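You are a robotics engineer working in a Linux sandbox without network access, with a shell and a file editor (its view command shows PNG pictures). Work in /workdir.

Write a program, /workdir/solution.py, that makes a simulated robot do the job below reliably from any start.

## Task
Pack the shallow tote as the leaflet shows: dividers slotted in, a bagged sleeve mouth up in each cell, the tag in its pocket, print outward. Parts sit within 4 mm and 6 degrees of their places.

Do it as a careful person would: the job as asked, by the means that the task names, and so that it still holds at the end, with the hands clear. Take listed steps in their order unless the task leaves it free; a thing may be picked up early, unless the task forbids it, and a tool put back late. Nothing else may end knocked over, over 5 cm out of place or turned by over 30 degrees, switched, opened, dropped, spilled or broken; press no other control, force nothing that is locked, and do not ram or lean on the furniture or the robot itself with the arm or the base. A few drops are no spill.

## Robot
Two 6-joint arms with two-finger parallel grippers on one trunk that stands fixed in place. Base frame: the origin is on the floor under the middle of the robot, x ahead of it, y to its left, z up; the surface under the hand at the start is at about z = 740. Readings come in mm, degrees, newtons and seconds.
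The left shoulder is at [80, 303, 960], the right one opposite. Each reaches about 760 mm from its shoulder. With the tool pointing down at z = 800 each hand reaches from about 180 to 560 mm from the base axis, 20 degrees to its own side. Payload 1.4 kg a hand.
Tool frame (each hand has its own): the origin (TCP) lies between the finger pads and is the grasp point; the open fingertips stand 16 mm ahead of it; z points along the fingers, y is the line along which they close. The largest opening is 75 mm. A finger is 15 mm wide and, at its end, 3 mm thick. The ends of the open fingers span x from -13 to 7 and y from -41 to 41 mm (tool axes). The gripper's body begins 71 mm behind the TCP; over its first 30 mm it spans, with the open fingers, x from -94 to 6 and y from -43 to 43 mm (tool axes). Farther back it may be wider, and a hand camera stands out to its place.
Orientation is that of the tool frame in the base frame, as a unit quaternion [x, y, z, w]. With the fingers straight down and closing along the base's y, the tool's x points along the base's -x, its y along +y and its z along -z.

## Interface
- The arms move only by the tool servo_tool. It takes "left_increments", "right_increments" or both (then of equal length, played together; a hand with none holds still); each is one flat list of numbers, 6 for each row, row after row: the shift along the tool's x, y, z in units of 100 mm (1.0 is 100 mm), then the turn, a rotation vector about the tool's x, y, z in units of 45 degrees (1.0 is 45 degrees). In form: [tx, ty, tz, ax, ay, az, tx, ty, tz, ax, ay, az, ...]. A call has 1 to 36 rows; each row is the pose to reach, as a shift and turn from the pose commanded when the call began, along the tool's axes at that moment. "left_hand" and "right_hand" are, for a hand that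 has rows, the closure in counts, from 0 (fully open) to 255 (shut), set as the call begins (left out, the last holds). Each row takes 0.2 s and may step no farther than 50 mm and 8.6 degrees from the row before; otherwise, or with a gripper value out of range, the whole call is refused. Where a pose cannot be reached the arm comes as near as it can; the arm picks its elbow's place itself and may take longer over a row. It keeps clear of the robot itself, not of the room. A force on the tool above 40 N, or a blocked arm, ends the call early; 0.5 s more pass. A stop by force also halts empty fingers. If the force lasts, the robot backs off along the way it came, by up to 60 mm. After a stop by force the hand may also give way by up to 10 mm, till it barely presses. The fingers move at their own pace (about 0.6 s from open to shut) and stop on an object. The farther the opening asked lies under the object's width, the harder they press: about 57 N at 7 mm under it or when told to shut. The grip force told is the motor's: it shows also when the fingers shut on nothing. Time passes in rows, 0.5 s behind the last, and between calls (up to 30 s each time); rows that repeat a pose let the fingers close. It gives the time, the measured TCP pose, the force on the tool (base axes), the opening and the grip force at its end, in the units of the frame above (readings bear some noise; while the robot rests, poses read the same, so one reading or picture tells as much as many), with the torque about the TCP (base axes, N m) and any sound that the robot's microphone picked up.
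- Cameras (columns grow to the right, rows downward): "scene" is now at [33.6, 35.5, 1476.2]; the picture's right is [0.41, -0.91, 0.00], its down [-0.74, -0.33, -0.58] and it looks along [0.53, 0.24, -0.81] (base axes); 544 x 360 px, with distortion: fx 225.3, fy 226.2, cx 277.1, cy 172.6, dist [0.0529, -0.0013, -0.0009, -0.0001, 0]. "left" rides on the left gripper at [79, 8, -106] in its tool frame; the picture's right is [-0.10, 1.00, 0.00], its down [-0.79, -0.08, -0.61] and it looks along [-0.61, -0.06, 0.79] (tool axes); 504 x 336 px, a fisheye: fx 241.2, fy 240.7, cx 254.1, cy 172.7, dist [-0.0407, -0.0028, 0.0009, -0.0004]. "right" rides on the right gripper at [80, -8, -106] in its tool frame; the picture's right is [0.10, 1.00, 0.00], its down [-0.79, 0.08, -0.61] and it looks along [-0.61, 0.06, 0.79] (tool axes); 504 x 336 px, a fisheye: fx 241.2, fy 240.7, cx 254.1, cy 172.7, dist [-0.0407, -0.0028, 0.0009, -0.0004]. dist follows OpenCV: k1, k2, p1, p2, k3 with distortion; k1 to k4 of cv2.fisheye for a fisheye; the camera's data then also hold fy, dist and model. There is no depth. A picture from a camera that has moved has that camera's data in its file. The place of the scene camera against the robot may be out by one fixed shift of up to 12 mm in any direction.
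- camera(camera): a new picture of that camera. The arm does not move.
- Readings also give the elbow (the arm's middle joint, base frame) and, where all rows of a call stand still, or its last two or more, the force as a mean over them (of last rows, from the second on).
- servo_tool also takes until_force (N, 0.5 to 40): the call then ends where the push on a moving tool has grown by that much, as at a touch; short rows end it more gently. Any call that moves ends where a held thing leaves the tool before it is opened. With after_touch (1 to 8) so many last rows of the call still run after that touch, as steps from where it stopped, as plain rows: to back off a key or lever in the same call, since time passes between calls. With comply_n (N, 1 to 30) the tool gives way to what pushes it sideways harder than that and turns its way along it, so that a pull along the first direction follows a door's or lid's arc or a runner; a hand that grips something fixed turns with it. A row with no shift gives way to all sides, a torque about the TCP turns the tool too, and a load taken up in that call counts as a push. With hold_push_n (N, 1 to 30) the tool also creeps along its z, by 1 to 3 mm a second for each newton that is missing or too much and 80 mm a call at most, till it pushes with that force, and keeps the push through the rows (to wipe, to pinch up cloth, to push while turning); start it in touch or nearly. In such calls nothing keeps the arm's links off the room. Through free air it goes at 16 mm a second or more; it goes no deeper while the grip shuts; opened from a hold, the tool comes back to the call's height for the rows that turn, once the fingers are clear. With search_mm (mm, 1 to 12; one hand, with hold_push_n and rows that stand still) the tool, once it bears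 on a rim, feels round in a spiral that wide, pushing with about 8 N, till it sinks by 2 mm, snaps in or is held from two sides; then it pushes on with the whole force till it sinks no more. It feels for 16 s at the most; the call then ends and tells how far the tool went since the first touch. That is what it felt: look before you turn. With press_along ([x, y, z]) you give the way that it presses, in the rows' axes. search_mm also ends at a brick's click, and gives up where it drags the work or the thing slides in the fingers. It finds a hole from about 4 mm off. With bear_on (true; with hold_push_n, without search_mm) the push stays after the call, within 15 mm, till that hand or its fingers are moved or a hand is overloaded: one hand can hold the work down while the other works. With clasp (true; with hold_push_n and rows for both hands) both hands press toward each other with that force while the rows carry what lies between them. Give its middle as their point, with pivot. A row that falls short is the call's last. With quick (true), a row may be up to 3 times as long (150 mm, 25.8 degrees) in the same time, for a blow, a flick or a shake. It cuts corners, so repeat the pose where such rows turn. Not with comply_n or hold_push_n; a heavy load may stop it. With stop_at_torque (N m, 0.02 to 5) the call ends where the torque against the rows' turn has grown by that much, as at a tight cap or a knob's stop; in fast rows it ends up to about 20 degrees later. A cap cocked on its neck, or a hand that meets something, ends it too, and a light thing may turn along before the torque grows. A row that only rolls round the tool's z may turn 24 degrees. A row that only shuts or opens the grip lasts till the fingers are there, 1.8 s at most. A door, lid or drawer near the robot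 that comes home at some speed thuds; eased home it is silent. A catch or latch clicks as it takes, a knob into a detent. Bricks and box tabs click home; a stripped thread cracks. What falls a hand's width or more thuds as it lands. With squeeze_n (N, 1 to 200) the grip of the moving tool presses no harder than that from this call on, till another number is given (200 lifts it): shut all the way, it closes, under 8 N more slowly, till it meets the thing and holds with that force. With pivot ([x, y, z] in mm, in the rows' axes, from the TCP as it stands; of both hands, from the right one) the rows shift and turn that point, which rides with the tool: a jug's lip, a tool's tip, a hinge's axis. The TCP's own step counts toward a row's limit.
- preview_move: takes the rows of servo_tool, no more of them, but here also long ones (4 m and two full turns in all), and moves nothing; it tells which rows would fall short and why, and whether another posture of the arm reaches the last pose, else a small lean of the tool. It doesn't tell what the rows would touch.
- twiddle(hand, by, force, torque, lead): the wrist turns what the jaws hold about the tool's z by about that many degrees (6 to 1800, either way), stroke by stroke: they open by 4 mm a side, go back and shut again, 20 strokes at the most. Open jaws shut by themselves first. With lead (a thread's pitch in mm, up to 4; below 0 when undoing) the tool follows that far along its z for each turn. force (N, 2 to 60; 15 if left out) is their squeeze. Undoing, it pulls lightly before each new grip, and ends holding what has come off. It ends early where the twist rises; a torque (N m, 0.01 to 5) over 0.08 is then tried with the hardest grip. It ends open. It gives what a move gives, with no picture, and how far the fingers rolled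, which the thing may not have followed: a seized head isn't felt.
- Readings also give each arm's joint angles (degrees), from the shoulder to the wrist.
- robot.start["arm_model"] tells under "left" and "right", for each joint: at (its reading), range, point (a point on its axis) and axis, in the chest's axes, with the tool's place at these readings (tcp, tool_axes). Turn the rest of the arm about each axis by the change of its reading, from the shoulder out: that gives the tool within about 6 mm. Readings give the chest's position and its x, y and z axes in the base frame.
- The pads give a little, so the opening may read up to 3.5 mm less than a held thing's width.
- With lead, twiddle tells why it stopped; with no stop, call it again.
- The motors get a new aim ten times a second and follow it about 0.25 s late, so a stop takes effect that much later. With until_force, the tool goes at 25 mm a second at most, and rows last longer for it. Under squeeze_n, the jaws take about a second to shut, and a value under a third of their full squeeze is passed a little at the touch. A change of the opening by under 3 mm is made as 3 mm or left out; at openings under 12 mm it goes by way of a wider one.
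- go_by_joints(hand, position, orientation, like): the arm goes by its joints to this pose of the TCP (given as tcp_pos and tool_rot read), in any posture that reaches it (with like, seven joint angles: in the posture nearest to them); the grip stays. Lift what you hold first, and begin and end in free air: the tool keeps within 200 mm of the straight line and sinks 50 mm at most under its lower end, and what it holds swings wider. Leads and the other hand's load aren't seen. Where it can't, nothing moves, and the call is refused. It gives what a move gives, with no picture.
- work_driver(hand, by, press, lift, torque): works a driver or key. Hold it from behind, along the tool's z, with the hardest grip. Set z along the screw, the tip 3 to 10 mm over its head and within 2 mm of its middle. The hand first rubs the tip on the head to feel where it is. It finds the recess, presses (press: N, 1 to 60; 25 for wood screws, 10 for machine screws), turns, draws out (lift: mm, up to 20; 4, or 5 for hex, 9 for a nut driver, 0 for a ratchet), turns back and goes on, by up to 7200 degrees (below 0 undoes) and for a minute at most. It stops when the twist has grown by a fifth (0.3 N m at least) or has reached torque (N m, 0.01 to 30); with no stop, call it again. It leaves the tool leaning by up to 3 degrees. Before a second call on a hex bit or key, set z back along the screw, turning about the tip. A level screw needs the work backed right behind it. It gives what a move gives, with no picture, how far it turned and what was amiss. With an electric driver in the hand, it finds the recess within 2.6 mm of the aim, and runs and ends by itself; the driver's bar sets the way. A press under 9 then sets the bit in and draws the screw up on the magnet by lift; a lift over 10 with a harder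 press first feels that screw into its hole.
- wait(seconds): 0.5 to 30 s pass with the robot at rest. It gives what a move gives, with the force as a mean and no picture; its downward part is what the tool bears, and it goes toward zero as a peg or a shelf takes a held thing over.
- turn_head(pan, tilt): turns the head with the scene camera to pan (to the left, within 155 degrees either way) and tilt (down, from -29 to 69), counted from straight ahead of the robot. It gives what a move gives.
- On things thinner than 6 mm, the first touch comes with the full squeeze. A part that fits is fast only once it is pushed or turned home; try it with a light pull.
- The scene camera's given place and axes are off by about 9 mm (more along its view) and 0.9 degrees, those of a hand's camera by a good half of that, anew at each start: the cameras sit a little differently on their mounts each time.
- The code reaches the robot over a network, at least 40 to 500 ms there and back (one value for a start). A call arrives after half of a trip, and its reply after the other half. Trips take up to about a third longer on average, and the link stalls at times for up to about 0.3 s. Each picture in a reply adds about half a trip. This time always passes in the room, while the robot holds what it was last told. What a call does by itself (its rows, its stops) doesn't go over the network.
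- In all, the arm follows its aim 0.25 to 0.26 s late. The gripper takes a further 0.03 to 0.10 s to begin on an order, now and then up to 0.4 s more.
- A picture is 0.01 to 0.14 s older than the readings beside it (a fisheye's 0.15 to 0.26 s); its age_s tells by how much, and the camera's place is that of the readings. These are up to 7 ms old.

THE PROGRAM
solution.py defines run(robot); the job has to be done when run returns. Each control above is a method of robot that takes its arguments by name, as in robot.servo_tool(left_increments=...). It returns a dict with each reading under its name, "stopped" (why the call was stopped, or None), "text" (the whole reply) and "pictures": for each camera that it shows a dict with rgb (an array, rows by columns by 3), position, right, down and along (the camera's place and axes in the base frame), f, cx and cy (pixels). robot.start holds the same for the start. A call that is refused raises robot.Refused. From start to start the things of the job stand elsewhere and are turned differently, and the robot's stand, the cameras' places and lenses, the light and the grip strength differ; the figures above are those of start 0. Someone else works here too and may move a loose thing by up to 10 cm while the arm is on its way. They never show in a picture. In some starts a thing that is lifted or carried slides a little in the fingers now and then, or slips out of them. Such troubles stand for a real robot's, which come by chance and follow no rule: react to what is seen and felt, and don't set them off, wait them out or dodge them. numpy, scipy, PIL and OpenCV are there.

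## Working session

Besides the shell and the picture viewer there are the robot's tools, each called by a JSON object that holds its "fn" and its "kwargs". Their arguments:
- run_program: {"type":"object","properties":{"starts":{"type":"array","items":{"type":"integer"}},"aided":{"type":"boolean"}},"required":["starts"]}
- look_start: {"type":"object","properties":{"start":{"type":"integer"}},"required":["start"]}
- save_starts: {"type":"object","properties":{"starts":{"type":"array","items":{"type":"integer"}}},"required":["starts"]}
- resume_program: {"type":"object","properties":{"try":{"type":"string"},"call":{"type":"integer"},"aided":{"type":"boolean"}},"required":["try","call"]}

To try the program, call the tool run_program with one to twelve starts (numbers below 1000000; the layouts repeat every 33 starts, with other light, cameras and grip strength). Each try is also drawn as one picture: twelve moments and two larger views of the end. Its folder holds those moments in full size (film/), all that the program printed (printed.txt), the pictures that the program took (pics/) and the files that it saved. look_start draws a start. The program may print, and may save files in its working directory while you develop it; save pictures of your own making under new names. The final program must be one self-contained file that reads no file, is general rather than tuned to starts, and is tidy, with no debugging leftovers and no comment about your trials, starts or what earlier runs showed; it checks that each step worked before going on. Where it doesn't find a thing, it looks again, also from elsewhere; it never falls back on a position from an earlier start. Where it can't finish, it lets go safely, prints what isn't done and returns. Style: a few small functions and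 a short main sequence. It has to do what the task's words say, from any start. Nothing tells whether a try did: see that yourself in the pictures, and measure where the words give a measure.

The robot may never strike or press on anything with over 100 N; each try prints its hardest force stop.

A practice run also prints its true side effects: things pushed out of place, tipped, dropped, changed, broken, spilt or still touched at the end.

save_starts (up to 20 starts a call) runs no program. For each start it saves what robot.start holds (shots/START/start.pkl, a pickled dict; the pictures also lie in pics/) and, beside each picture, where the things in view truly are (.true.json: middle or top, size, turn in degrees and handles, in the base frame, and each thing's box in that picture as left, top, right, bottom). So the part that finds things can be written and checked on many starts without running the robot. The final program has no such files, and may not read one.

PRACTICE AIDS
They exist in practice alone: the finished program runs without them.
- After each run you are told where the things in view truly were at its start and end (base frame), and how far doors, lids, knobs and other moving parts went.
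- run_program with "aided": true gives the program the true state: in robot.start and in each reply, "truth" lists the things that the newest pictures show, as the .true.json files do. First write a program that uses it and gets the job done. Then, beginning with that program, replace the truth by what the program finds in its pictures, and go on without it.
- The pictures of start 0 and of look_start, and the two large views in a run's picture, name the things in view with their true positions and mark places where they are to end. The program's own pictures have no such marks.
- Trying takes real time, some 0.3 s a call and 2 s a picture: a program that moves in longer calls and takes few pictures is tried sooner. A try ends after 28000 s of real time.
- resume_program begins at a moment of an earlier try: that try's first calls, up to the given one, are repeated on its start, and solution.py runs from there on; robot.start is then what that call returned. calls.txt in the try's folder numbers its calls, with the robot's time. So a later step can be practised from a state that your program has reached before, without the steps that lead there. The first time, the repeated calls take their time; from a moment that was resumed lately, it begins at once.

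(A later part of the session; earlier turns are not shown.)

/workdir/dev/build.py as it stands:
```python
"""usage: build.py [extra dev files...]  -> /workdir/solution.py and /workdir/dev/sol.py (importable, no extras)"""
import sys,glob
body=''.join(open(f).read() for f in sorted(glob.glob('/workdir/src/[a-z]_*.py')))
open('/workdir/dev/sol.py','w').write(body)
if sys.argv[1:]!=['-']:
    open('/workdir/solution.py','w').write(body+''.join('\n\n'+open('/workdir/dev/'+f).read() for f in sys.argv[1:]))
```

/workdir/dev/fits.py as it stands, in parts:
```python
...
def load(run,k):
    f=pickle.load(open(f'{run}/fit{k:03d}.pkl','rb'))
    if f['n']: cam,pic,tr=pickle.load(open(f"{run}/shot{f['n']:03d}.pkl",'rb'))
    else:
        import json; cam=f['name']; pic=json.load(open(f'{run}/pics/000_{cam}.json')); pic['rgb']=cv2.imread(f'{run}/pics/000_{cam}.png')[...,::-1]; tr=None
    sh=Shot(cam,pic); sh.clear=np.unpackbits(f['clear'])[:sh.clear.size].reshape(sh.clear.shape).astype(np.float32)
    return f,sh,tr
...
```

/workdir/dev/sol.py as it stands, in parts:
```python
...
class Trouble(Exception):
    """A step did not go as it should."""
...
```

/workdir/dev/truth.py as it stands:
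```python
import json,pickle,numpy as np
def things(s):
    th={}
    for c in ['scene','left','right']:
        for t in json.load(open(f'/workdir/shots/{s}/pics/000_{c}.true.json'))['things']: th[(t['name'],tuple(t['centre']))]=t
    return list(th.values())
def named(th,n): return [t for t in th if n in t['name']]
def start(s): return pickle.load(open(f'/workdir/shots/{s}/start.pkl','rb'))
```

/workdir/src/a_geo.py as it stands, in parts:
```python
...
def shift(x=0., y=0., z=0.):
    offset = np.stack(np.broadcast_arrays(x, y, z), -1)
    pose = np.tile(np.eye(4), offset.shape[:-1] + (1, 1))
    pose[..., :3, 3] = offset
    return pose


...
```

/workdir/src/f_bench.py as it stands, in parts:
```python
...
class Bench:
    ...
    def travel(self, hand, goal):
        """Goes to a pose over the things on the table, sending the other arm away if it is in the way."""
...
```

```bash
cd /workdir; python dev/build.py log.py; (time python dev/simplan.py 0 16 > /tmp/p1.txt) 2>&1 | grep real & (python dev/simplan.py 17 32 > /tmp/p2.txt) ; wait; cat /tmp/p1.txt /tmp/p2.txt | cut -c1-170
```

```text
real	0m43.100s
0 Pl0 Dl16(-120,-60,112) f f f f s s s s s s s RPl44 s f 3s
1 f f f f s s s s s s s s f 0s
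2 Dr2(-15,-15,8) f f f Pl0 Dl11(-30,60,-75) f s s s s s s RPl51 s RPl51 s f 3s
3 F Pl0 Dr4(-30,-30,22) f f f s s s s s s s RPl35 s f 3s
4 F f Pr25 Dr5(-15,0,30) f f s s s s s s s s f 3s
5 f f f Pl17 Pl0 Dl12(-90,75,-82) f s s s s s s s RPl35 s f 4s
6 F f f Pl17 Dr3(-15,-30,8) f s S s s s s s RPl17 s Dl9(-75,0,-60) f 3s
7 f f f f s s Dr8(-30,45,-52) s s s S s RPl51 s f 2s
8 f f Dr4(0,15,22) f f s s s s s s s S f 2s
9 f f f f s s Pl0 Dr6(-45,60,-38) s s s S s RPr17 S f 3s
10 Pl9 Dr9(-120,0,0) f f f f s s s s s s s RPl35 s Dr7(30,-30,-45) f 3s
11 Pl9 Dr4(-45,-45,15) f f f f s s s s s s RPl44 s RPl35 s f 2s
12 f f Dl14(-45,30,98) f f s s s s s s s s f 2s
13 f f f Pl0 Pl0 Pl0 Dr14(-45,120,-98) f s s s s s s RPl35 s RPl35 s f 5s
14 f f f f Pl9 Pl0 Pl9 Dr7(-75,90,-8) s s s s s s s RPl44 s Dr10(45,0,-68) f 5s
15 f f f f s s s s s s s RPl17 s f 1s
17 f f f f s s s s s S s RPl35 s f 1s
18 f f f f s s Pl0 Dr6(-75,75,22) s s s s S RPl35 s f 3s
19 f Dr4(45,-30,22) f f f s s s s s s s s Dl11(-15,-15,-75) f 2s
20 f f f Pl0 Pl9 Pl0 Dr10(-30,135,-22) f s s s s s s s s f 5s
21 f f Pl0 Dr4(-45,-15,0) f f s s s s s s RPl44 s RPl35 s f 3s
22 Pl0 Dr10(-135,-45,22) f f f f s s s s s RPl51 s RPl44 s RPl44 s f 3s
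23 F f Dr3(30,-15,-15) f f s s s s s s s s Dl9(0,90,-60) F 2s
24 f f f f S s s Pl17 Dr5(-45,15,30) s s s RPl35 S RPl17 s f 3s
25 f f Dr2(-15,0,-8) f f s s s s s s s s Dr3(-15,-15,15) f 2s
26 f f f f s s s Dr4(-45,45,0) s s s s s f 2s
27 Dr4(-45,45,-15) f f f f s s s s s s RPl51 s RPl35 s Dr9(15,-45,-60) f 2s
28 f f f Pl0 Dr8(-105,0,-15) f s s s s s s s s f 3s
29 f f Dr8(-75,60,52) f f s s s s s s s s f 2s
30 F f f f s s s s s s RPl44 s RPl35 s f 0s
31 F f f f s s s s s s s RPl35 s Dl11(0,0,75) F 1s
```

```bash
cd /workdir; python dev/simplan.py 16 17; python dev/simplan.py 32 33; cat > dev/fault.py <<'E'
_F=dict(a=0)
_sd=set_down
def set_down(bench, place):
    if not _F['a']:
        _F['a']=1; bench.errand=place
        bench.travel(bench.holder, shift(z=30.) @ place.pose @ bench.grasp)
        raise Trouble('injected stop')
    return _sd(bench, place)
_w=watch
def watch(bench, cameras, lenient=True):
    if 'n' not in _F: _F['n']=[0,4,1][int(_F['x'])%3]; print('stop at',_F['n'])
    if bench.holder and len(bench.placed)==_F['n']: raise Trouble('injected')
    return _w(bench, cameras, lenient)
_r2=run
def run(robot):
    t=[t for t in robot.start['truth'] if 'blue tote' in t['name']][0]['centre']; print(t); _F['x']=t[0]
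    _r2(robot)
E
python - <<'E'
import sys; sys.path.insert(0,'/workdir/dev')
import truth
for s in (0,10,11,22):
    from data import L
    print(s, L[s]['tote'])
E
python dev/build.py log.py fault.py
```

```text
16 f f f Pl0 Dl10(-120,75,-68) f s s s s s s RPl44 s RPl35 s f 3s
32 Dr6(-75,-30,22) f f f f s s Pl9 Dr5(-45,60,-15) s s s s RPl51 s RPl35 s f 4s
0 [537.30540729 145.06076899 170.        ]
10 [551.01522121  48.65137703  95.        ]
11 [455. 150. -90.]
22 [548.98477879 109.34862297 -85.        ]
```

{"fn": "run_program", "kwargs": {"starts": [0,10,11,22], "aided": true}}

```text
start 0: the program ran to its end; ended at 410 s after 218 calls; force stops 0; side effects: none; picture: runs/035_start0/film.png
truly, at the start (base frame, mm): shallow blue tote middle [538.0, 149.0, 770.0], turned 170.0 degrees; long divider middle [503.0, -108.0, 768.0], turned 8.0 degrees; cross divider middle [559.0, -148.0, 768.0], turned 8.0 degrees; cross divider middle [565.0, -196.0, 768.0], turned 8.0 degrees; cross divider middle [572.0, -243.0, 768.0], turned 8.0 degrees; green tote tag middle [403.0, -229.0, 783.0], turned -82.0 degrees; small bagged sleeve middle [574.0, 343.0, 755.0], turned 9.0 degrees; small bagged sleeve middle [411.0, 347.0, 755.0], turned 87.0 degrees; small bagged sleeve middle [525.0, 475.0, 755.0], turned -41.0 degrees; small bagged sleeve middle [335.0, 460.0, 755.0], turned 125.0 degrees; small bagged sleeve middle [419.0, 482.0, 755.0], turned 146.0 degrees; small bagged sleeve middle [649.0, 459.0, 755.0], turned 60.0 degrees; small bagged sleeve middle [530.0, 586.0, 755.0], turned 17.0 degrees; small bagged sleeve middle [322.0, 224.0, 755.0], turned -52.0 degrees; divider stand middle [510.0, -179.0, 753.0], turned -82.0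 degrees
truly, at the end (base frame, mm): shallow blue tote middle [404.0, 91.0, 770.0], turned -85.0 degrees; long divider middle [409.0, 92.0, 764.0], turned 95.0 degrees; cross divider middle [409.0, 92.0, 764.0], turned 5.0 degrees; cross divider middle [403.0, 160.0, 764.0], turned 5.0 degrees; cross divider middle [415.0, 23.0, 764.0], turned 5.0 degrees; green tote tag middle [403.0, -229.0, 783.0], turned -82.0 degrees; small bagged sleeve middle [574.0, 343.0, 755.0], turned 9.0 degrees; small bagged sleeve middle [411.0, 347.0, 755.0], turned 87.0 degrees; small bagged sleeve middle [525.0, 475.0, 755.0], turned -41.0 degrees; small bagged sleeve middle [335.0, 460.0, 755.0], turned 125.0 degrees; small bagged sleeve middle [419.0, 482.0, 755.0], turned 146.0 degrees; small bagged sleeve middle [649.0, 459.0, 755.0], turned 60.0 degrees; small bagged sleeve middle [524.0, 583.0, 755.0], turned 17.0 degrees; small bagged sleeve middle [338.0, 583.0, 755.0], turned 12.0 degrees; yellow grease tin middle [415.0, -745.0, 755.0], turned -100.0 degrees; blue bearing box middle [370.0, -840.0, 751.0], turned -84.0 degrees
[538.0, 149.0, 770.0]
Setback: injected stop.
t57 inspect 3 views: up 0.47 inv 0.35 lying 0.28 (rev 0.24) -> (array([333, 229, 755]), 0) truth [332.0, 232.0, 755.0] 0
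stop at 4
t303 step 4 set_in_cell injected
Setback: injected.
t316 step 4 set_in_cell injected
Setback: injected.
t329 step 4 set_in_cell injected
Setback: injected.
t342 step 4 set_in_cell injected
Setback: injected.
t355 step 4 set_in_cell injected
Setback: injected.
t368 step 4 set_in_cell injected
Setback: injected.
t381 step 4 set_in_cell injected
Setback: injected.
t394 step 4 set_in_cell injected
Setback: injected.
Stopped: there were too many setbacks in one step.
Not in place: sleeve, sleeve, sleeve, sleeve, sleeve, sleeve, sleeve, sleeve, tag
errors 1.2 1.2 1.0 1.1 151.7 220.8 289.6 359.0 165.9 230.8 297.3 365.2 326.2
calls 218 shots 83 clock 410.1 real 296

start 10: the program ran to its end; ended at 316 s after 108 calls; force stops 0; side effects: none; picture: runs/035_start10/film.png
truly, at the start (base frame, mm): shallow blue tote middle [555.0, 49.0, 770.0], turned 95.0 degrees; long divider middle [547.0, -225.0, 768.0], turned -7.0 degrees; cross divider middle [591.0, -279.0, 768.0], turned -7.0 degrees; cross divider middle [585.0, -327.0, 768.0], turned -7.0 degrees; cross divider middle [579.0, -374.0, 768.0], turned -7.0 degrees; green tote tag middle [420.0, -317.0, 783.0], turned -97.0 degrees; small bagged sleeve middle [400.0, 264.0, 755.0], turned 12.0 degrees; small bagged sleeve middle [381.0, 92.0, 755.0], turned -144.0 degrees; small bagged sleeve middle [321.0, 367.0, 755.0], turned -95.0 degrees; small bagged sleeve middle [568.0, 294.0, 755.0], turned 42.0 degrees; small bagged sleeve middle [450.0, 396.0, 755.0], turned 132.0 degrees; small bagged sleeve middle [362.0, 523.0, 755.0], turned -86.0 degrees; small bagged sleeve middle [351.0, 451.0, 755.0], turned -111.0 degrees; small bagged sleeve middle [637.0, 381.0, 755.0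], turned 96.0 degrees; divider stand middle [536.0, -296.0, 753.0], turned -97.0 degrees
truly, at the end (base frame, mm): shallow blue tote middle [447.0, 35.0, 770.0], turned 94.0 degrees; long divider middle [548.0, -225.0, 768.0], turned -7.0 degrees; cross divider middle [591.0, -279.0, 768.0], turned -7.0 degrees; cross divider middle [585.0, -327.0, 768.0], turned -7.0 degrees; cross divider middle [579.0, -374.0, 768.0], turned -7.0 degrees; green tote tag middle [420.0, -317.0, 783.0], turned -97.0 degrees; small bagged sleeve middle [400.0, 264.0, 755.0], turned 12.0 degrees; small bagged sleeve middle [313.0, 235.0, 755.0], turned 180.0 degrees; small bagged sleeve middle [321.0, 367.0, 755.0], turned -95.0 degrees; small bagged sleeve middle [568.0, 294.0, 755.0], turned 42.0 degrees; small bagged sleeve middle [450.0, 396.0, 755.0], turned 132.0 degrees; small bagged sleeve middle [362.0, 523.0, 755.0], turned -86.0 degrees; small bagged sleeve middle [351.0, 451.0, 755.0], turned -111.0 degrees; small bagged sleeve middle [637.0, 381.0, 755.0], turned 96.0 degrees; yellow grease tin middle [415.0, -795.0, 755.0], turned -100.0 degrees; blue bearing box middle [370.0, -890.0, 751.0], turned -84.0 degrees
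[555.0, 49.0, 770.0]
Setback: injected stop.
t65 inspect 3 views: up 0.46 inv 0.32 lying 0.28 (rev 0.24) -> (array([338, 180, 755]), 0) truth [329.0, 175.0, 755.0] 0
stop at 0
t132 step 0 insert_flat injected
Setback: injected.
t159 step 0 insert_flat injected
Setback: injected.
t186 step 0 insert_flat injected
Setback: injected.
t213 step 0 insert_flat injected
Setback: injected.
t239 step 0 insert_flat injected
Setback: injected.
t266 step 0 insert_flat injected
Setback: injected.
t293 step 0 insert_flat injected
Setback: injected.
Stopped: there were too many setbacks in one step.
Not in place: long divider, cross divider, cross divider, cross divider, sleeve, sleeve, sleeve, sleeve, sleeve, sleeve, sleeve, sleeve, tag
errors 280.2 346.9 283.7 412.0 320.9 253.6 188.4 126.8 343.3 275.7 209.8 146.4 380.0
calls 108 shots 27 clock 316.1 real 210

start 11: the program ran to its end; ended at 432 s after 192 calls; force stops 0; side effects: none; picture: runs/035_start11/film.png
truly, at the start (base frame, mm): shallow blue tote middle [451.0, 150.0, 770.0], turned -90.0 degrees; long divider middle [450.0, -134.0, 768.0], turned 18.0 degrees; cross divider middle [513.0, -164.0, 768.0], turned 18.0 degrees; cross divider middle [528.0, -209.0, 768.0], turned 18.0 degrees; cross divider middle [543.0, -255.0, 768.0], turned 18.0 degrees; green tote tag middle [375.0, -272.0, 783.0], turned -72.0 degrees; small bagged sleeve middle [646.0, 301.0, 755.0], turned -137.0 degrees; small bagged sleeve middle [476.0, 402.0, 755.0], turned -163.0 degrees; small bagged sleeve middle [632.0, 520.0, 755.0], turned -45.0 degrees; small bagged sleeve middle [281.0, 186.0, 755.0], turned -91.0 degrees; small bagged sleeve middle [369.0, 356.0, 755.0], turned -107.0 degrees; small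 bagged sleeve middle [323.0, 583.0, 755.0], turned -82.0 degrees; small bagged sleeve middle [608.0, 149.0, 755.0], turned 10.0 degrees; small bagged sleeve middle [495.0, 497.0, 755.0], turned 149.0 degrees; divider stand middle [471.0, -203.0, 753.0], turned -72.0 degrees; yellow grease tin middle [365.0, -695.0, 755.0], turned -100.0 degrees
truly, at the end (base frame, mm): shallow blue tote middle [422.0, 90.0, 770.0], turned -76.0 degrees; long divider middle [426.0, 91.0, 764.0], turned 104.0 degrees; cross divider middle [426.0, 91.0, 764.0], turned 14.0 degrees; cross divider middle [409.0, 158.0, 764.0], turned 14.0 degrees; cross divider middle [443.0, 24.0, 764.0], turned 14.0 degrees; green tote tag middle [375.0, -272.0, 783.0], turned -72.0 degrees; small bagged sleeve middle [646.0, 301.0, 755.0], turned -137.0 degrees; small bagged sleeve middle [476.0, 402.0, 755.0], turned -163.0 degrees; small bagged sleeve middle [632.0, 520.0, 755.0], turned -45.0 degrees; small bagged sleeve middle [392.0, 471.0, 755.0], turned 29.0 degrees; small bagged sleeve middle [369.0, 356.0, 755.0], turned -107.0 degrees; small bagged sleeve middle [323.0, 583.0, 755.0], turned -82.0 degrees; small bagged sleeve middle [608.0, 149.0, 755.0], turned 10.0 degrees; small bagged sleeve middle [503.0, 505.0, 755.0], turned 152.0 degrees; yellow grease tin middle [365.0, -695.0, 755.0], turned -100.0 degrees; blue bearing box middle [320.0, -790.0, 751.0], turned -84.0 degrees
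[451.0, 150.0, 770.0]
Setback: injected stop.
t69 inspect 3 views: up 0.49 inv 0.32 lying 0.28 (rev 0.24) -> (array([387, 482, 755]), 0) truth [392.0, 471.0, 755.0] 0
stop at 4
t317 step 4 set_in_cell injected
Setback: injected.
t331 step 4 set_in_cell injected
Setback: injected.
t345 step 4 set_in_cell injected
Setback: injected.
t359 step 4 set_in_cell injected
Setback: injected.
t373 step 4 set_in_cell injected
Setback: injected.
t387 step 4 set_in_cell injected
Setback: injected.
t401 step 4 set_in_cell injected
Setback: injected.
t414 step 4 set_in_cell injected
Setback: injected.
Stopped: there were too many setbacks in one step.
Not in place: sleeve, sleeve, sleeve, sleeve, sleeve, sleeve, sleeve, sleeve, tag
errors 0.1 0.1 0.2 0.4 170.7 148.0 153.6 186.9 175.3 236.3 239.9 262.4 341.7
calls 192 shots 72 clock 431.8 real 298

start 22: the program ran to its end; ended at 389 s after 132 calls; force stops 0; side effects: none; picture: runs/035_start22/film.png
truly, at the start (base frame, mm): shallow blue tote middle [545.0, 109.0, 770.0], turned -85.0 degrees; long divider middle [492.0, -175.0, 768.0], turned 27.0 degrees; cross divider middle [558.0, -195.0, 768.0], turned 27.0 degrees; cross divider middle [580.0, -238.0, 768.0], turned 27.0 degrees; cross divider middle [601.0, -280.0, 768.0], turned 27.0 degrees; green tote tag middle [437.0, -322.0, 783.0], turned -63.0 degrees; small bagged sleeve middle [655.0, 414.0, 755.0], turned 56.0 degrees; small bagged sleeve middle [429.0, 332.0, 755.0], turned -107.0 degrees; small bagged sleeve middle [298.0, 366.0, 755.0], turned -44.0 degrees; small bagged sleeve middle [717.0, 287.0, 755.0], turned -19.0 degrees; small bagged sleeve middle [633.0, 528.0, 755.0], turned -44.0 degrees; small bagged sleeve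 middle [343.0, 491.0, 755.0], turned 135.0 degrees; small bagged sleeve middle [362.0, 166.0, 755.0], turned 47.0 degrees; small bagged sleeve middle [338.0, 279.0, 755.0], turned -15.0 degrees; divider stand middle [522.0, -240.0, 753.0], turned -63.0 degrees; yellow grease tin middle [415.0, -745.0, 755.0], turned -100.0 degrees
truly, at the end (base frame, mm): shallow blue tote middle [445.0, 61.0, 770.0], turned -64.0 degrees; long divider middle [449.0, 62.0, 764.0], turned 116.0 degrees; cross divider middle [558.0, -194.0, 768.0], turned 27.0 degrees; cross divider middle [580.0, -238.0, 768.0], turned 27.0 degrees; cross divider middle [601.0, -280.0, 768.0], turned 27.0 degrees; green tote tag middle [437.0, -322.0, 783.0], turned -63.0 degrees; small bagged sleeve middle [655.0, 414.0, 755.0], turned 56.0 degrees; small bagged sleeve middle [429.0, 332.0, 755.0], turned -107.0 degrees; small bagged sleeve middle [298.0, 366.0, 755.0], turned -44.0 degrees; small bagged sleeve middle [717.0, 287.0, 755.0], turned -19.0 degrees; small bagged sleeve middle [633.0, 528.0, 755.0], turned -44.0 degrees; small bagged sleeve middle [343.0, 491.0, 755.0], turned 135.0 degrees; small bagged sleeve middle [515.0, 447.0, 755.0], turned 155.0 degrees; small bagged sleeve middle [338.0, 279.0, 755.0], turned -15.0 degrees; yellow grease tin middle [415.0, -745.0, 755.0], turned -100.0 degrees; blue bearing box middle [370.0, -840.0, 751.0], turned -84.0 degrees
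[545.0, 109.0, 770.0]
Setback: injected stop.
t66 inspect 3 views: up 0.40 inv 0.30 lying 0.24 (rev 0.19) -> (array([505, 441, 755]), 0) truth [515.0, 447.0, 755.0] 0
stop at 1
t155 step 1 insert_flat injected
Setback: injected.
t185 step 1 insert_flat injected
Setback: injected.
t215 step 1 insert_flat injected
Setback: injected.
t245 step 1 insert_flat injected
Setback: injected.
t275 step 1 insert_flat injected
Setback: injected.
t305 step 1 insert_flat injected
Setback: injected.
t335 step 1 insert_flat injected
Setback: injected.
t365 step 1 insert_flat injected
Setback: injected.
Stopped: there were too many setbacks in one step.
Not in place: cross divider, cross divider, cross divider, sleeve, sleeve, sleeve, sleeve, sleeve, sleeve, sleeve, sleeve, tag
errors 0.9 279.1 348.0 210.2 147.3 214.1 281.7 349.8 144.5 212.2 280.2 349.2 349.3
calls 132 shots 40 clock 388.6 real 263
```

```bash
cd /workdir; python dev/build.py log.py
```

```text
(no output)
```

{"fn": "run_program", "kwargs": {"starts": [127,129], "aided": true}}

```text
start 127: the program ran to its end; ended at 872 s after 415 calls; force stops 0; side effects: none; picture: runs/036_start127/film.png
truly, at the start (base frame, mm): shallow blue tote middle [515.0, -13.0, 770.0], turned 79.0 degrees; long divider middle [453.0, -252.0, 768.0], turned -10.0 degrees; cross divider middle [494.0, -308.0, 768.0], turned -10.0 degrees; cross divider middle [486.0, -355.0, 768.0], turned -10.0 degrees; cross divider middle [478.0, -403.0, 768.0], turned -10.0 degrees; green tote tag middle [322.0, -338.0, 783.0], turned -100.0 degrees; small bagged sleeve middle [339.0, 60.0, 755.0], turned -162.0 degrees; small bagged sleeve middle [440.0, 242.0, 755.0], turned -142.0 degrees; small bagged sleeve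 middle [377.0, 359.0, 755.0], turned -125.0 degrees; small bagged sleeve middle [527.0, 331.0, 755.0], turned -84.0 degrees; small bagged sleeve middle [295.0, 245.0, 755.0], turned -155.0 degrees; small bagged sleeve middle [338.0, 471.0, 755.0], turned 79.0 degrees; small bagged sleeve middle [525.0, 202.0, 755.0], turned -113.0 degrees; small bagged sleeve middle [329.0, 163.0, 755.0], turned -108.0 degrees; divider stand middle [438.0, -323.0, 753.0], turned -100.0 degrees
truly, at the end (base frame, mm): shallow blue tote middle [434.0, 9.0, 770.0], turned 71.0 degrees; long divider middle [431.0, 10.0, 764.0], turned 71.0 degrees; cross divider middle [431.0, 11.0, 764.0], turned -19.0 degrees; cross divider middle [409.0, -55.0, 764.0], turned -19.0 degrees; cross divider middle [453.0, 76.0, 764.0], turned -19.0 degrees; green tote tag middle [528.0, -22.0, 785.0], turned 72.0 degrees; small bagged sleeve middle [401.0, 59.0, 759.0], turned 118.0 degrees; small bagged sleeve middle [424.0, 124.0, 759.0], turned 123.0 degrees; small bagged sleeve middle [462.0, -38.0, 759.0], turned -70.0 degrees; small bagged sleeve middle [379.0, -6.0, 759.0], turned 167.0 degrees; small bagged sleeve middle [507.0, 96.0, 759.0], turned 110.0 degrees; small bagged sleeve middle [439.0, -103.0, 759.0], turned -31.0 degrees; small bagged sleeve middle [356.0, -72.0, 759.0], turned 152.0 degrees; small bagged sleeve middle [484.0, 30.0, 759.0], turned -67.0 degrees; yellow grease tin middle [365.0, -845.0, 755.0], turned -100.0 degrees
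t553 step 8 check_seated the sleeve is not in the middle of its seat
Setback: the sleeve is not in the middle of its seat.
errors 0.8 1.0 1.2 0.6 2.3 2.8 2.3 2.2 0.7 1.5 1.6 2.0 1.5
calls 415 shots 164 clock 870.7 real 654

start 129: the program ran to its end; ended at 560 s after 308 calls; force stops 0; side effects: none; picture: runs/036_start129/film.png
truly, at the start (base frame, mm): shallow blue tote middle [449.0, 134.0, 770.0], turned -55.0 degrees; long divider middle [425.0, -129.0, 768.0], turned 3.0 degrees; cross divider middle [478.0, -174.0, 768.0], turned 3.0 degrees; cross divider middle [480.0, -222.0, 768.0], turned 3.0 degrees; cross divider middle [483.0, -270.0, 768.0], turned 3.0 degrees; green tote tag middle [316.0, -243.0, 783.0], turned -87.0 degrees; small bagged sleeve middle [601.0, 596.0, 755.0], turned -27.0 degrees; small bagged sleeve middle [370.0, 532.0, 755.0], turned 156.0 degrees; small bagged sleeve middle [341.0, 638.0, 755.0], turned 48.0 degrees; small bagged sleeve middle [385.0, 393.0, 755.0], turned 103.0 degrees; small bagged sleeve middle [468.0, 499.0, 755.0], turned 107.0 degrees; small bagged sleeve middle [273.0, 409.0, 755.0], turned 68.0 degrees; small bagged sleeve middle [633.0, 405.0, 755.0], turned 150.0 degrees; small bagged sleeve middle [536.0, 397.0, 755.0], turned -69.0 degrees; divider stand middle [427.0, -201.0, 753.0], turned -87.0 degrees; yellow grease tin middle [365.0, -695.0, 755.0], turned -100.0 degrees
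truly, at the end (base frame, mm): shallow blue tote middle [407.0, 121.0, 770.0], turned -69.0 degrees; long divider middle [411.0, 123.0, 764.0], turned 111.0 degrees; cross divider middle [411.0, 123.0, 764.0], turned 21.0 degrees; cross divider middle [387.0, 188.0, 764.0], turned 21.0 degrees; cross divider middle [436.0, 58.0, 764.0], turned 21.0 degrees; green tote tag middle [316.0, -243.0, 783.0], turned -87.0 degrees; small bagged sleeve middle [601.0, 596.0, 755.0], turned -27.0 degrees; small bagged sleeve middle [488.0, 41.0, 759.0], turned 57.0 degrees; small bagged sleeve middle [464.0, 105.0, 759.0], turned -80.0 degrees; small bagged sleeve middle [332.0, 204.0, 759.0], turned 23.0 degrees; small bagged sleeve middle [439.0, 170.0, 759.0], turned -8.0 degrees; small bagged sleeve middle [357.0, 138.0, 759.0], turned -47.0 degrees; small bagged sleeve middle [633.0, 405.0, 755.0], turned 150.0 degrees; small bagged sleeve middle [416.0, 236.0, 759.0], turned -138.0 degrees; yellow grease tin middle [365.0, -695.0, 755.0], turned -100.0 degrees; blue bearing box middle [320.0, -790.0, 751.0], turned -84.0 degrees
t344 step 8 take_sleeve a sleeve is not where it was
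Setback: a sleeve is not where it was.
t365 inspect 3 views: up 0.51 inv 0.36 lying 0.28 (rev 0.26) -> (array([425, 464, 755]), 0) truth [434.0, 467.0, 755.0] 0
t423 step 10 take_sleeve a sleeve is not where it was
Setback: a sleeve is not where it was.
t429 inspect: no views
t437 step 10 take_sleeve a sleeve is not where it was
Setback: a sleeve is not where it was.
t445 inspect: no views
t453 step 10 take_sleeve a sleeve is not where it was
Setback: a sleeve is not where it was.
t461 inspect: no views
t471 step 10 take_sleeve a sleeve is not where it was
Setback: a sleeve is not where it was.
t482 inspect: no views
t492 step 10 take_sleeve a sleeve is not where it was
Setback: a sleeve is not where it was.
t503 inspect: no views
t513 step 10 take_sleeve a sleeve is not where it was
Setback: a sleeve is not where it was.
t524 inspect: no views
t534 step 10 take_sleeve a sleeve is not where it was
Setback: a sleeve is not where it was.
t545 inspect: no views
t553 step 10 take_sleeve a sleeve is not where it was
Setback: a sleeve is not where it was.
Stopped: there were too many setbacks in one step.
Not in place: sleeve, sleeve, tag
errors 0.6 0.6 1.5 0.5 1.1 1.1 1.3 1.6 0.4 0.7 68.3 87.5 328.8
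calls 308 shots 120 clock 559.5 real 419
```

```bash
cd /workdir; awk '/take_sleeve step 10/{f=1} f' runs/036_start129/log.txt | cut -c1-190 | head -90
```

```text
[253 t416] == take_sleeve step 10
[254 t417] grip left 70.0 69.9
[255 t423] mv l 23 [603 575 832] miss [1.9 -0.7 4.6] [0.7 -0.2 -0.2] room 48 w 69.9 
[256 t423] f241 l part FAIL W(8) 7 0.04/0.00 [-7 -20.9 -0.7 -0.1 0.1 -0.1] m1.7 at [608 578 770] err [7 -18 0] tilt 0/0
[256 t423] f242 l part FAIL 8 0.05/0.04 [-2.8 -20.5 -0.1 -0.1 0 -0.1] m2.4 at [608 578 770] err [7 -18 0] tilt 0/0
[256 t423] !! take_sleeve a sleeve is not where it was
[256 t423] == recover step 10
[256 t423] == survey step 10
[257 t428] mv l 20 [135 580 990] miss [-0.4 1.3 0.6] [0.1 -0.7 0.1] room 46 w 69.9 
[259 t429] f243 s tote ok 176 0.99/0.97 [-0.5 5.2 0.4 -0.1 0 0] m0.6 [400.4 117.6 290.1]
[259 t429] f244 s stand ok 227 0.84/0.76 [-0.3 0.2 0.6 -0.1 0.1 0] m0.5 [411.8 -206.9 3.1]
[259 t429] == inspect [718 434 755]
[259 t429] inspect: no views
[259 t429] == take_sleeve step 10
[260 t431] grip left 70.0 69.9
[261 t437] mv l 27 [712 432 832] miss [1.6 -0.4 1.3] [0 0.1 -0.4] room 19 w 69.9 
[262 t437] f245 l part FAIL W(16) 21 0.13/0.07 [9.7 -9.5 8.8 -0.1 -1.1 -0.1] m2.0 at [718 434 770] err [85 29 0] tilt 0/0
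[262 t437] f246 l part FAIL 16 0.10/0.05 [9.1 1.6 2 0 -0.3 0] m1.1 at [718 434 770] err [85 29 0] tilt 0/0
[262 t437] !! take_sleeve a sleeve is not where it was
[262 t437] == recover step 10
[262 t437] == survey step 10
[263 t444] mv l 26 [135 580 990] miss [-0.9 -0.2 -1.1] [-0.1 -0.4 0] room 17 w 69.9 
[265 t445] f247 s tote ok 175 0.98/0.96 [-0.4 5.4 0.2 0 0 -0.1] m0.5 [400.4 117.7 290.1]
[265 t445] f248 s stand ok 229 0.85/0.77 [-0.2 0.1 0.4 0 0.1 0] m0.4 [411.6 -206.7 3.1]
[265 t445] == inspect [718 434 755]
[265 t445] inspect: no views
[265 t445] == take_sleeve step 10
[266 t446] grip left 70.0 69.9
[267 t453] mv l 27 [712 432 832] miss [2.4 -2.5 2.3] [0.2 -0.1 -0.2] room 19 w 69.9 
[268 t453] f249 l part FAIL W(31) 33 0.20/0.18 [-10.6 -10.6 22.2 -0.5 -2.2 -0.2] m3.2 at [718 434 770] err [85 29 0] tilt 0/0
[268 t453] f250 l part FAIL 31 0.18/0.15 [-10 -10.7 22 -0.3 -2.1 -0.5] m3.6 at [718 434 770] err [85 29 0] tilt 0/0
[268 t453] !! take_sleeve a sleeve is not where it was
[268 t453] == recover step 10
[268 t453] == survey step 10
[269 t460] mv l 27 [135 580 990] miss [-1.2 -0.2 -1.7] [0 0 -0.1] room 18 w 69.9 
[271 t461] f251 s tote ok 175 0.98/0.96 [-0.4 5.4 0.1 0 0 -0.1] m0.5 [400.3 117.7 290]
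[271 t461] f252 s stand ok 229 0.85/0.76 [-0.2 0.2 0.3 0 0 0] m0.3 [411.5 -206.4 3.1]
[271 t461] == inspect [695 58 755]
[271 t461] inspect: no views
[271 t461] == take_sleeve step 10
[272 t462] grip left 70.0 69.9
[274 t471] mv l 38 [690 59 832] miss [-1.1 0.1 0.1] [0.2 0.2 -0.1] room 10 w 69.9 
[275 t471] f253 l part FAIL W(15) 13 0.09/0.03 [-19.7 3.5 -18.5 0.2 2.2 0.1] m1.6 at [695.4 57.8 770] err [207 17 -4] tilt 0/0
[275 t471] f254 l part FAIL 15 0.10/0.05 [-13.8 6 -22 0.4 2.7 0.3] m1.7 at [695.4 57.8 770] err [207 17 -4] tilt 0/0
[275 t471] !! take_sleeve a sleeve is not where it was
[275 t471] == recover step 10
[275 t471] == survey step 10
[277 t481] mv l 37 [135 580 990] miss [-0.9 0.6 -1.4] [0.2 -0.5 0.1] room 11 w 69.9 
[279 t482] f255 s tote ok 173 0.97/0.95 [-0.4 5.4 0.1 0 0 -0.1] m0.5 [400.3 117.7 290]
[279 t482] f256 s stand ok 231 0.85/0.77 [0 0.1 0.2 0 0 0] m0.3 [411.5 -206.2 3]
[279 t482] == inspect [695 58 755]
[279 t482] inspect: no views
[279 t482] == take_sleeve step 10
[280 t483] grip left 70.0 69.9
[282 t492] mv l 38 [690 59 832] miss [-1.3 -1.4 -3.8] [0.1 0.7 -0.2] room 10 w 69.9 
[283 t492] f257 l part FAIL W(15) 15 0.10/0.06 [-14.8 6 -20.7 0.1 2.4 0.3] m1.2 at [695.4 57.8 770] err [207 17 -4] tilt 0/0
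[283 t492] f258 l part FAIL 15 0.10/0.05 [-11.3 4 -22.3 0.1 2.7 0.3] m1.2 at [695.4 57.8 770] err [207 17 -4] tilt 0/0
[283 t492] !! take_sleeve a sleeve is not where it was
[283 t492] == recover step 10
[283 t492] == survey step 10
[285 t502] mv l 38 [135 580 990] miss [-0.9 0.6 -0.7] [0.4 -0.1 -0.1] room 11 w 69.9 
[287 t503] f259 s tote ok 174 0.98/0.96 [-0.4 5.4 0.1 0 0 -0.1] m0.5 [400.3 117.7 290]
[287 t503] f260 s stand ok 226 0.83/0.75 [-0.1 0 0.1 0 0 0] m0.2 [411.4 -206.2 3.1]
[287 t503] == inspect [695 58 755]
[287 t503] inspect: no views
[287 t503] == take_sleeve step 10
[288 t504] grip left 70.0 69.9
[290 t513] mv l 38 [690 59 832] miss [-0.5 -1.3 -4] [-0.1 0.2 -0.3] room 10 w 69.9 
[291 t513] f261 l part FAIL W(17) 18 0.12/0.06 [-10.4 7.7 -23.2 0.5 2.8 0.4] m0.9 at [695.4 57.8 770] err [207 17 -4] tilt 0/0
[291 t513] f262 l part FAIL 17 0.11/0.07 [-11.7 -1.5 -21 0.2 2.7 -0.2] m0.9 at [695.4 57.8 770] err [207 17 -4] tilt 0/0
[291 t513] !! take_sleeve a sleeve is not where it was
[291 t513] == recover step 10
[291 t513] == survey step 10
[293 t523] mv l 38 [135 580 990] miss [2.3 2.7 -0.6] [0.3 -0.1 0] room 10 w 69.9 
[295 t524] f263 s tote ok 175 0.98/0.96 [-0.4 5.6 0.1 0 0 0] m0.5 [400.3 117.7 290]
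[295 t524] f264 s stand ok 228 0.84/0.75 [-0.1 0.1 0.1 0 0 0] m0.2 [411.3 -206.1 3]
[295 t524] == inspect [696 58 755]
[295 t524] inspect: no views
[295 t524] == take_sleeve step 10
[296 t525] grip left 70.0 69.9
[298 t534] mv l 38 [690 60 832] miss [-2 -2.9 0] [0 0.2 -0.1] room 10 w 69.9 
[299 t534] f265 l part FAIL W(17) 14 0.09/0.05 [-10.3 0.3 -23.3 0.2 2.4 0] m0.7 at [695.6 58.4 770] err [208 17 -4] tilt 0/0
[299 t534] f266 l part FAIL 17 0.11/0.05 [-12.4 -5.5 -21.2 0.2 2.6 -0.6] m0.7 at [695.6 58.4 770] err [208 17 -4] tilt 0/0
[299 t534] !! take_sleeve a sleeve is not where it was
[299 t534] == recover step 10
[299 t534] == survey step 10
[301 t544] mv l 38 [135 580 990] miss [1.4 1.3 -2] [0.2 0 0.1] room 11 w 69.9 
[303 t545] f267 s tote ok 176 0.99/0.97 [-0.4 5.6 0 0 0 0] m0.5 [400.3 117.7 290]
[303 t545] f268 s stand ok 231 0.85/0.77 [-0.1 0 0.1 0 0 0] m0.2 [411.2 -206.1 3]
[303 t545] == inspect [720 436 755]
```

```bash
cd /workdir; cat src/e_find.py; sed -n 90,150p src/b_models.py
```

```text
# ---------------------------------------------------------------- finding things afresh

MAP_X, MAP_Y, MAP_STEP = np.arange(130., 830., 2.), np.arange(-640., 800., 2.), 2.
MAP = grid(MAP_X, MAP_Y).reshape(len(MAP_X), len(MAP_Y), 2)


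def top_view(shot, camera, clear, height):
    """The picture and its clear part, redrawn on a level map at this height over the table."""
    points = np.concatenate([MAP, np.full(MAP.shape[:2] + (1,), TABLE + height)], -1)
    pixels = shot.project(apply(inv(camera), points))
    return sample(shot.rgb, pixels), sample(clear, pixels) > .99


def blob_places(mask, length, width):
    """(x, y, yaw) of the blobs in a map, the one most like a given rectangle first."""
    mask = cv2.morphologyEx(mask.astype(np.uint8), cv2.MORPH_CLOSE, np.ones((5, 5), np.uint8))
    blobs = []
    for contour in cv2.findContours(mask, cv2.RETR_EXTERNAL, cv2.CHAIN_APPROX_SIMPLE)[0]:
        corners = cv2.boxPoints(cv2.minAreaRect(contour))[:, ::-1] * MAP_STEP + MAP[0, 0]
        short, long = sorted(np.diff(corners[:3], axis=0), key=norm)
        misfit = abs(norm(long) - length) + abs(norm(short) - width)
        if misfit < length / 2:
            blobs.append((misfit, [*corners.mean(0), angle_of(*long)]))
    return [np.array(place) for _, place in sorted(blobs)]


def tote_guesses(shot, camera):
    rgb, clear = top_view(shot, camera, shot.clear, .75 * RIM)
    return blob_places(clear & (is_blue(rgb) > 0), 315., 215.)[:2]


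def relief(image):
    """How far a map stands out from its wider surroundings."""
    return blur(image, 1.) - cv2.medianBlur(np.clip(image + .5, 0, 255).astype(np.uint8), 45)


def stand_guesses(shot, camera):
    """Where the stand may be, going by the yellow divider in it."""
    rgb, clear = top_view(shot, camera, shot.clear, 42.)
    places = blob_places(clear & (yellowness(rgb) > 20.) & (relief(yellowness(rgb)) > 12.), LONG.size[X], 20.)[:3]
    return [np.r_[(on_table(place + [0, 0, flip]) @ inv(LONG.clip))[:2, 3], place[2] + flip] for place in places for flip in (0, 180)]


def table_edge(shot, camera, axis, side, inner, span, unseen):
    """Where the first long line crosses an axis, going to one side from an inner point."""
    tones = blur(np.log(top_view(shot, camera, shot.clear, 0.)[0] + 20.), 1.)
    steps = np.moveaxis(norm(np.gradient(tones, axis=axis), axis=-1), axis, 0)
    along, across = (MAP_X, MAP_Y) if axis == X else (MAP_Y, MAP_X)
    columns = np.flatnonzero((across > span[0]) & (across < span[1]))
    rows = np.arange(len(along))[:, None, None] + np.linspace(-.06, .06, 13)[:, None] * (columns - columns.mean())
    line = np.percentile(steps[np.clip(rows.round().astype(int), 0, len(along) - 1), columns], 30, axis=-1).max(1)
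    outward = side * (along - inner)
    strong = (line > max(.012, 4 * np.median(line))) & (outward > -5.)
    return along[(line * (abs(outward - outward[strong].min() - 8.) < 12.)).argmax()] if strong.any() else unseen


def leaflet_front(shot, camera, clear, tote):
    """The least x of the long edges behind the tote at which something pale begins, or 0."""
    rgb, clear = top_view(shot, camera, clear, 0.)
    tones = np.log(rgb + 20.)
    steps = (np.roll(tones, -4, 0) - np.roll(tones, 4, 0)).min(-1)
    edges = (steps > .15) & np.roll(clear, -4, 0) & np.roll(clear, 4, 0) & (MAP[..., X] > tote[X]) & (abs(MAP[..., Y] - tote[Y]) < 350.)
    boxes = cv2.connectedComponentsWithStats(edges.astype(np.uint8))[2][1:]
    return min([MAP_X[row] for _, row, width, _, _ in boxes if width * MAP_STEP > 120.], default=0.)


def sleeve_spots(shot, camera, clear, tote):
    """(x, y, strength) of the small pale spots on the table that the tote stands on, the strongest first."""
    rgb, clear = top_view(shot, camera, clear, SLEEVE_HEIGHT / 2)
    tones = np.log(rgb + 20.)
    table = np.median(tones[clear & (is_blue(rgb) == 0) & (abs(norm(MAP - tote[:2], axis=-1) - 200.) < 40.)], 0)
    grey = np.ptp(blur(tones, 2.) - table, axis=-1) < .2
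    pale = blur(np.clip(relief(100. * tones.mean(-1) - 300.), 0., 20.) * (clear & grey), 6.)
    (xx, xy), (_, yy) = (np.gradient(part) for part in np.gradient(pale))
    roundness = -36. * ((xx + yy) / 2 + np.hypot((xx - yy) / 2, xy))
    ring = turn(Z, np.arange(0., 360., 10.))[:, :2, 0] * 44. / MAP_STEP
    spots = []
    for cell in np.argwhere((pale == cv2.dilate(pale, np.ones((21, 21), np.uint8))) & (pale > 5.)):
        around = sample(tones, (cell + ring)[:, ::-1]) - table
        level = around.mean(1)
        plain = (np.ptp(around, axis=1) < .12) & (abs(level - np.median(level)) < .15) & (abs(level - .1) < .5)
        spots.append([*MAP[tuple(cell)], plain.mean() * np.sqrt(pale[tuple(cell)] * max(roundness[tuple(cell)], 0.))])
    spots = np.array(spots).reshape(-1, 3)
    return spots[np.argsort(-spots[:, 2])]


def match_sleeve(shot, camera, pose, is_hidden):
    """Shifts a sleeve's pose over the table to where the picture follows its lines best. Gives a score and that pose."""
    tones, lines = np.log(brightness(shot.rgb) + 20.), sleeve_lines(apply(inv(pose), camera[:3, 3]))
    weight = lines[:, 6] * ~is_hidden(apply(pose, lines[:, :3]))
    for sigma, steps in ((1.1, np.arange(-21., 22., 1.5)), (.6, np.arange(-1.5, 1.6, .5))):
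        trials = shift(*grid(steps, steps).T) @ pose
        pixels, ahead = (shot.project(apply(inv(camera) @ pose, lines[:, :3] + step)) for step in (0., lines[:, 3:6]))
        slopes = np.dstack(np.gradient(blur(tones, sigma))[::-1]) * shot.clear[..., None]
        slopes, way = sample(slopes, shot.project(apply(inv(camera) @ trials, lines[:, :3]))), unit(ahead - pixels)
        across, along = abs(slopes[..., X] * way[:, Y] - slopes[..., Y] * way[:, X]), abs((slopes * way).sum(-1))
        scores = (across - along) / (.015 + norm(slopes, axis=-1)) @ weight / np.sqrt(170. * max(weight.clip(0.).sum(), 50.))
        pose = trials[scores.argmax()]
    return scores.max(), pose


def pocket_evidence(shot, pose):
    """How much the bulges in the tote's outline speak for a pocket on its -y side rather than its +y side, in mm."""
    eye, blue, evidence = inv(pose)[:3, 3], solid_blue(shot.rgb), 0.
    along, out, level = np.arange(-105., 106., 5.), np.arange(-14., 22.), RIM / 2
    y, z = np.array([[TOTE_HALF[Y], TOTE_HALF[Y], 105., 106.], [RIM, FOOT, 50., FOOT]])
    for side in (-1, 1):
        wall, pocket = (side * eye[Y] + (y - side * eye[Y]) * (eye[Z] - level) / (eye[Z] - z)).reshape(2, 2).max(1)
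        pixels = shot.project(apply(pose, grid(along, side * (wall + out), [level]))).reshape(len(along), -1, 2)
        extent = np.where(sample(shot.clear, pixels).min(1) > .99, sample(blue, pixels).sum(1) / 100., np.nan)
        left, middle, right = (np.median(extent[abs(along - x) < 16.]) for x in (-90., 0., 90.))
        if pocket > wall + 5. and abs(left - right) < 8.:
            evidence -= side * np.nan_to_num(np.clip(middle - (left + right) / 2, 0., pocket - wall) - (pocket - wall) / 2)
    return evidence
def tote_edges(eye):
    """The tote's outline: the rim of the far walls and the foot of the near ones."""
    sides = zip(rectangle(TOTE_HALF, RIM), rectangle(TOTE_HALF - 1., FOOT))
    edges = np.vstack([foot if (rim[0, :3] - eye) @ rim[0, 6:] > 2. else rim for rim, foot in sides])
    at_pocket = (abs(edges[:, X]) < 52.) & (abs(edges[:, Y]) > 95.) & (edges[:, Y] * eye[Y] > -4000.)
    return edges[~at_pocket]


TOTE_MODEL = Model(tote_edges, blueness, solid_blue)
INNER_RIM_MODEL = Model(lambda eye: inverted(np.vstack(rectangle(TOTE_INSIDE, RIM, 7.))), blueness, blueness)


def bright_faces(eye, size):
    """The edges of a flat part's top, and of the end that faces the eye."""
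    x, y, height = size * [.5, .5, 1.]
    end = np.sign(eye[X])
    edges = [segment([-x, s * y, 0.], [x, s * y, 0.], [0, -s, 0]) for s in (1, -1)]
    edges.append(segment([-end * x, -y, 0.], [-end * x, y, 0.], [end, 0, 0])[1:4])
    if abs(eye[X]) > x + .2 * abs(eye[Y]) + 10.:
        edges += [segment([end * x, s * y, -2.], [end * x, s * y, 4. - height], [0, -s, 0], 4.) for s in (1, -1)]
    return np.vstack(edges)


def stand_model(flats):
    """The dark plate, and the bright edges of the flat parts in it."""
    def edges(eye):
        plate = box_outline(eye, np.array([0., 0., STAND_TOP / 2]), np.r_[STAND_HALF, STAND_TOP / 2], 5.)
        return np.vstack([inverted(plate)] + [placed(flat.clip, bright_faces(apply(inv(flat.clip), eye), flat.size)) for flat in flats])
    return Model(edges, brightness, brightness)


def flat_model(size, feature):
    half = np.array(size) / 2
    return Model(lambda eye: box_outline(eye, half * [0, 0, -1], half), feature, feature)


def sleeve_edges(eye):
    """Both edges of the bright ring at a sleeve's mouth, and the near half of its foot."""
    out, along = np.moveaxis(turn(Z, np.arange(0., 360., 5.))[:, :3, :2], -1, 0)
    mouth = np.hstack([out * (SLEEVE_RADIUS - .3), along, -out])
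    bore = np.hstack([out * (SLEEVE_RADIUS - 2.3), along, out])
    foot = placed(shift(z=-SLEEVE_HEIGHT), mouth)
    return np.vstack([mouth, bore, foot[out @ eye > SLEEVE_RADIUS + 10.]])


def sleeve_lines(eye):
    """Rows of point, direction and weight for the lines that a sleeve shows from any side. Where it is plain, they count against it."""
    out, along, up = np.moveaxis(turn(Z, np.arange(0., 360., 6.))[:, :3, :3], -1, 0)
    facing, mouth, foot = (out @ eye - SLEEVE_RADIUS) / norm(eye), eye[Z] > 8., eye[Z] < -8. - SLEEVE_HEIGHT

    def ring(radius, depth, weight, direction=along):
        return np.c_[radius * out - depth * up, direction, weight * np.ones(len(out))]

    at_mouth = [ring(23.8, 0., mouth | (facing > 0.)), ring(21.7, 0., mouth), ring(16., 0., -.4 * mouth)]
    at_foot = [ring(radius, SLEEVE_HEIGHT, weight) for radius, weight in ((23.8, foot | (facing > 0.)), (19.5, -.6 * foot), (16., foot))]
    side = [ring(24., depth, .5 * (facing > .3) + 1.5 * (abs(facing) < .05), up) for depth in (6., 12., 18., 24.)]
    lines = np.vstack(at_mouth + at_foot + side)
    return lines[lines[:, 6] != 0.]


def strip_edges(eye):
```

```bash
cd /workdir; cat > /tmp/g.py <<'E'
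import sys,pickle; sys.path.insert(0,'dev')
from sol import *
d='runs/036_start129/'
a=pickle.load(open(d+'shot256.pkl','rb'))[1]['rgb']; b=pickle.load(open(d+'shot259.pkl','rb'))[1]['rgb']
a=cv2.resize(a,None,fx=2,fy=2,interpolation=cv2.INTER_CUBIC); b=cv2.resize(b,None,fx=2,fy=2,interpolation=cv2.INTER_CUBIC)
im=np.zeros((a.shape[0]+b.shape[0],max(a.shape[1],b.shape[1]),3),np.uint8); im[:a.shape[0],:a.shape[1]]=a; im[a.shape[0]:,:b.shape[1]]=b
cv2.imwrite('/tmp/a.png',im[...,::-1])
E
python /tmp/g.py; grep -n "survey step\|s tote" runs/036_start129/log.txt | head -20 | cut -c1-120;  awk '/take_sleeve step 8/{f=1} /set_in_cell step 8/{f=0} f' runs/036_start129/log.txt | cut -c1-190 | head -30
```

```text
3:[0 t0] == survey step 0
6:[4 t9] f3 s tote ok 174 0.98/0.97 [-8.2 -5.7 18.7 0.2 -0.6 -0.2] m2.3 [472.2 116.3 305.4]
44:[31 t66] f16 s tote ok 35 0.97/0.97 [-0.5 10.7 -0.7 0.3 -0.1 0.9] m2.9 [406.9 117.1 -70.4]
61:[39 t74] f29 s tote ok 35 0.95/0.95 [-0.2 0.3 -0.1 0 0 0.2] m0.7 [407.2 117.1 -70.3]
92:[57 t106] f46 s tote ok 68 0.96/0.95 [8.7 0.6 -1.3 0 -0.3 -0.1] m2.0 [407.6 116.2 -70.5]
109:[65 t115] f59 s tote ok 74 0.95/0.95 [0 0 -0.3 0 0 0] m0.4 [402.6 118.9 -69.8]
142:[83 t149] f78 s tote ok 16 0.94/0.94 [0.1 0 0 0 0 0] m0.2 [402.2 119.8 -69.8]
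163:[93 t159] f94 s tote ok 25 0.96/0.93 [0.3 -0.1 0.4 0 0 0] m0.4 [402.2 119.8 -69.9]
196:[111 t194] f113 s tote ok 112 0.99/0.97 [0 0.1 -0.2 0 -0.1 0.1] m0.7 [401.5 119.7 -69.8]
216:[121 t204] f128 s tote ok 91 0.98/0.95 [-0.2 0.1 -0.1 0 0 0] m0.3 [400.7 119.5 -69.9]
369:[210 t344] == survey step 8
371:[213 t349] f211 s tote ok 176 0.99/0.97 [-0.6 4.8 0.9 -0.1 0 -0.1] m0.8 [400.6 117.7 290.1]
440:[256 t423] == survey step 10
442:[259 t429] f243 s tote ok 176 0.99/0.97 [-0.5 5.2 0.4 -0.1 0 0] m0.6 [400.4 117.6 290.1]
453:[262 t437] == survey step 10
455:[265 t445] f247 s tote ok 175 0.98/0.96 [-0.4 5.4 0.2 0 0 -0.1] m0.5 [400.4 117.7 290.1]
466:[268 t453] == survey step 10
468:[271 t461] f251 s tote ok 175 0.98/0.96 [-0.4 5.4 0.1 0 0 -0.1] m0.5 [400.3 117.7 290]
479:[275 t471] == survey step 10
481:[279 t482] f255 s tote ok 173 0.97/0.95 [-0.4 5.4 0.1 0 0 -0.1] m0.5 [400.3 117.7 290]
[205 t336] == take_sleeve step 8
[206 t337] grip left 70.0 69.9
[207 t342] mv l 16 [394 380 832] miss [1.1 -0.4 -0.9] [0.7 -0.8 0.1] room 11 w 69.9 
[208 t342] f208 l part ok 125 0.74/0.71 [-16.2 13.7 -0.7 0.2 0.1 0.1] m2.6 at [376 388.7 769.6] err [-9 -4 0] tilt 0/0
[209 t344] mv l 6 [376 389 794] miss [-1 0.1 -3.2] [0.1 0 -0.3] room 101 w 69.9 
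[210 t344] f209 l part FAIL W(3) 11 0.07/0.02 [19 14.8 0.3 0.1 0 0] m2.4 at [376 388.7 769.6] err [-58 -78 0] tilt 0/0
[210 t344] f210 l part FAIL 3 0.02/0.01 [0.5 -0.1 0.2 0 -0.1 0] m0.3 at [376 388.7 769.6] err [-58 -78 0] tilt 0/0
[210 t344] !! take_sleeve a sleeve is not where it was
[210 t344] == recover step 8
[210 t344] == survey step 8
[211 t348] mv l 15 [135 580 990] miss [-0.6 0.4 -3] [0.2 0.1 0.2] room 48 w 69.9 
[213 t349] f211 s tote ok 176 0.99/0.97 [-0.6 4.8 0.9 -0.1 0 -0.1] m0.8 [400.6 117.7 290.1]
[213 t349] f212 s stand ok 228 0.84/0.76 [0.3 -1.9 1.4 -0.1 0.1 0.6] m0.9 [412.3 -207.2 3.1]
[213 t349] == inspect [428 466 755]
[214 t354] mv l 15 [437 427 856] miss [1.8 -1 0.8] [0.2 0.3 0] room 50 w 69.9 
[216 t360] mv l 20 [390 478 856] miss [-0.5 0.7 0.6] [-0.1 0.1 -0.4] room 91 w 69.9 
[218 t365] mv l 11 [398 439 856] miss [-1.1 0.9 0] [0.1 0 0.2] room 84 w 69.9 
[219 t365] inspect 3 views: up 0.51 inv 0.36 lying 0.28 (rev 0.26) -> (array([425, 464, 755]), 0) truth [434.0, 467.0, 755.0] 0
[219 t365] == take_sleeve step 8
[220 t367] grip left 70.0 69.9
[221 t370] mv l 7 [425 464 832] miss [0.4 -0.7 1.7] [-0.3 -0.1 0] room 53 w 69.9 
[222 t370] f213 l part ok 127 0.74/0.73 [-1.3 0.3 -1.5 0.1 0.2 0] m0.6 at [424.6 464.3 769.6] err [-9 -3 0] tilt 0/0
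[223 t372] mv l 6 [425 464 794] miss [0.9 -0.4 -0.2] [-0.2 -0.2 0] room 76 w 69.9 
[224 t372] f214 l part ok 118 0.69/0.67 [-0.3 -0.2 -0.5 0.1 0.1 0] m0.4 at [424.8 464.2 769.5] err [-9 -3 -1] tilt 0/0
[225 t374] mv l 3 [425 464 771] miss [0.3 -0.1 1.2] [-0.2 0.2 -0.1] room 87 w 69.9 
[226 t375] grip left 0.0 46.9
```

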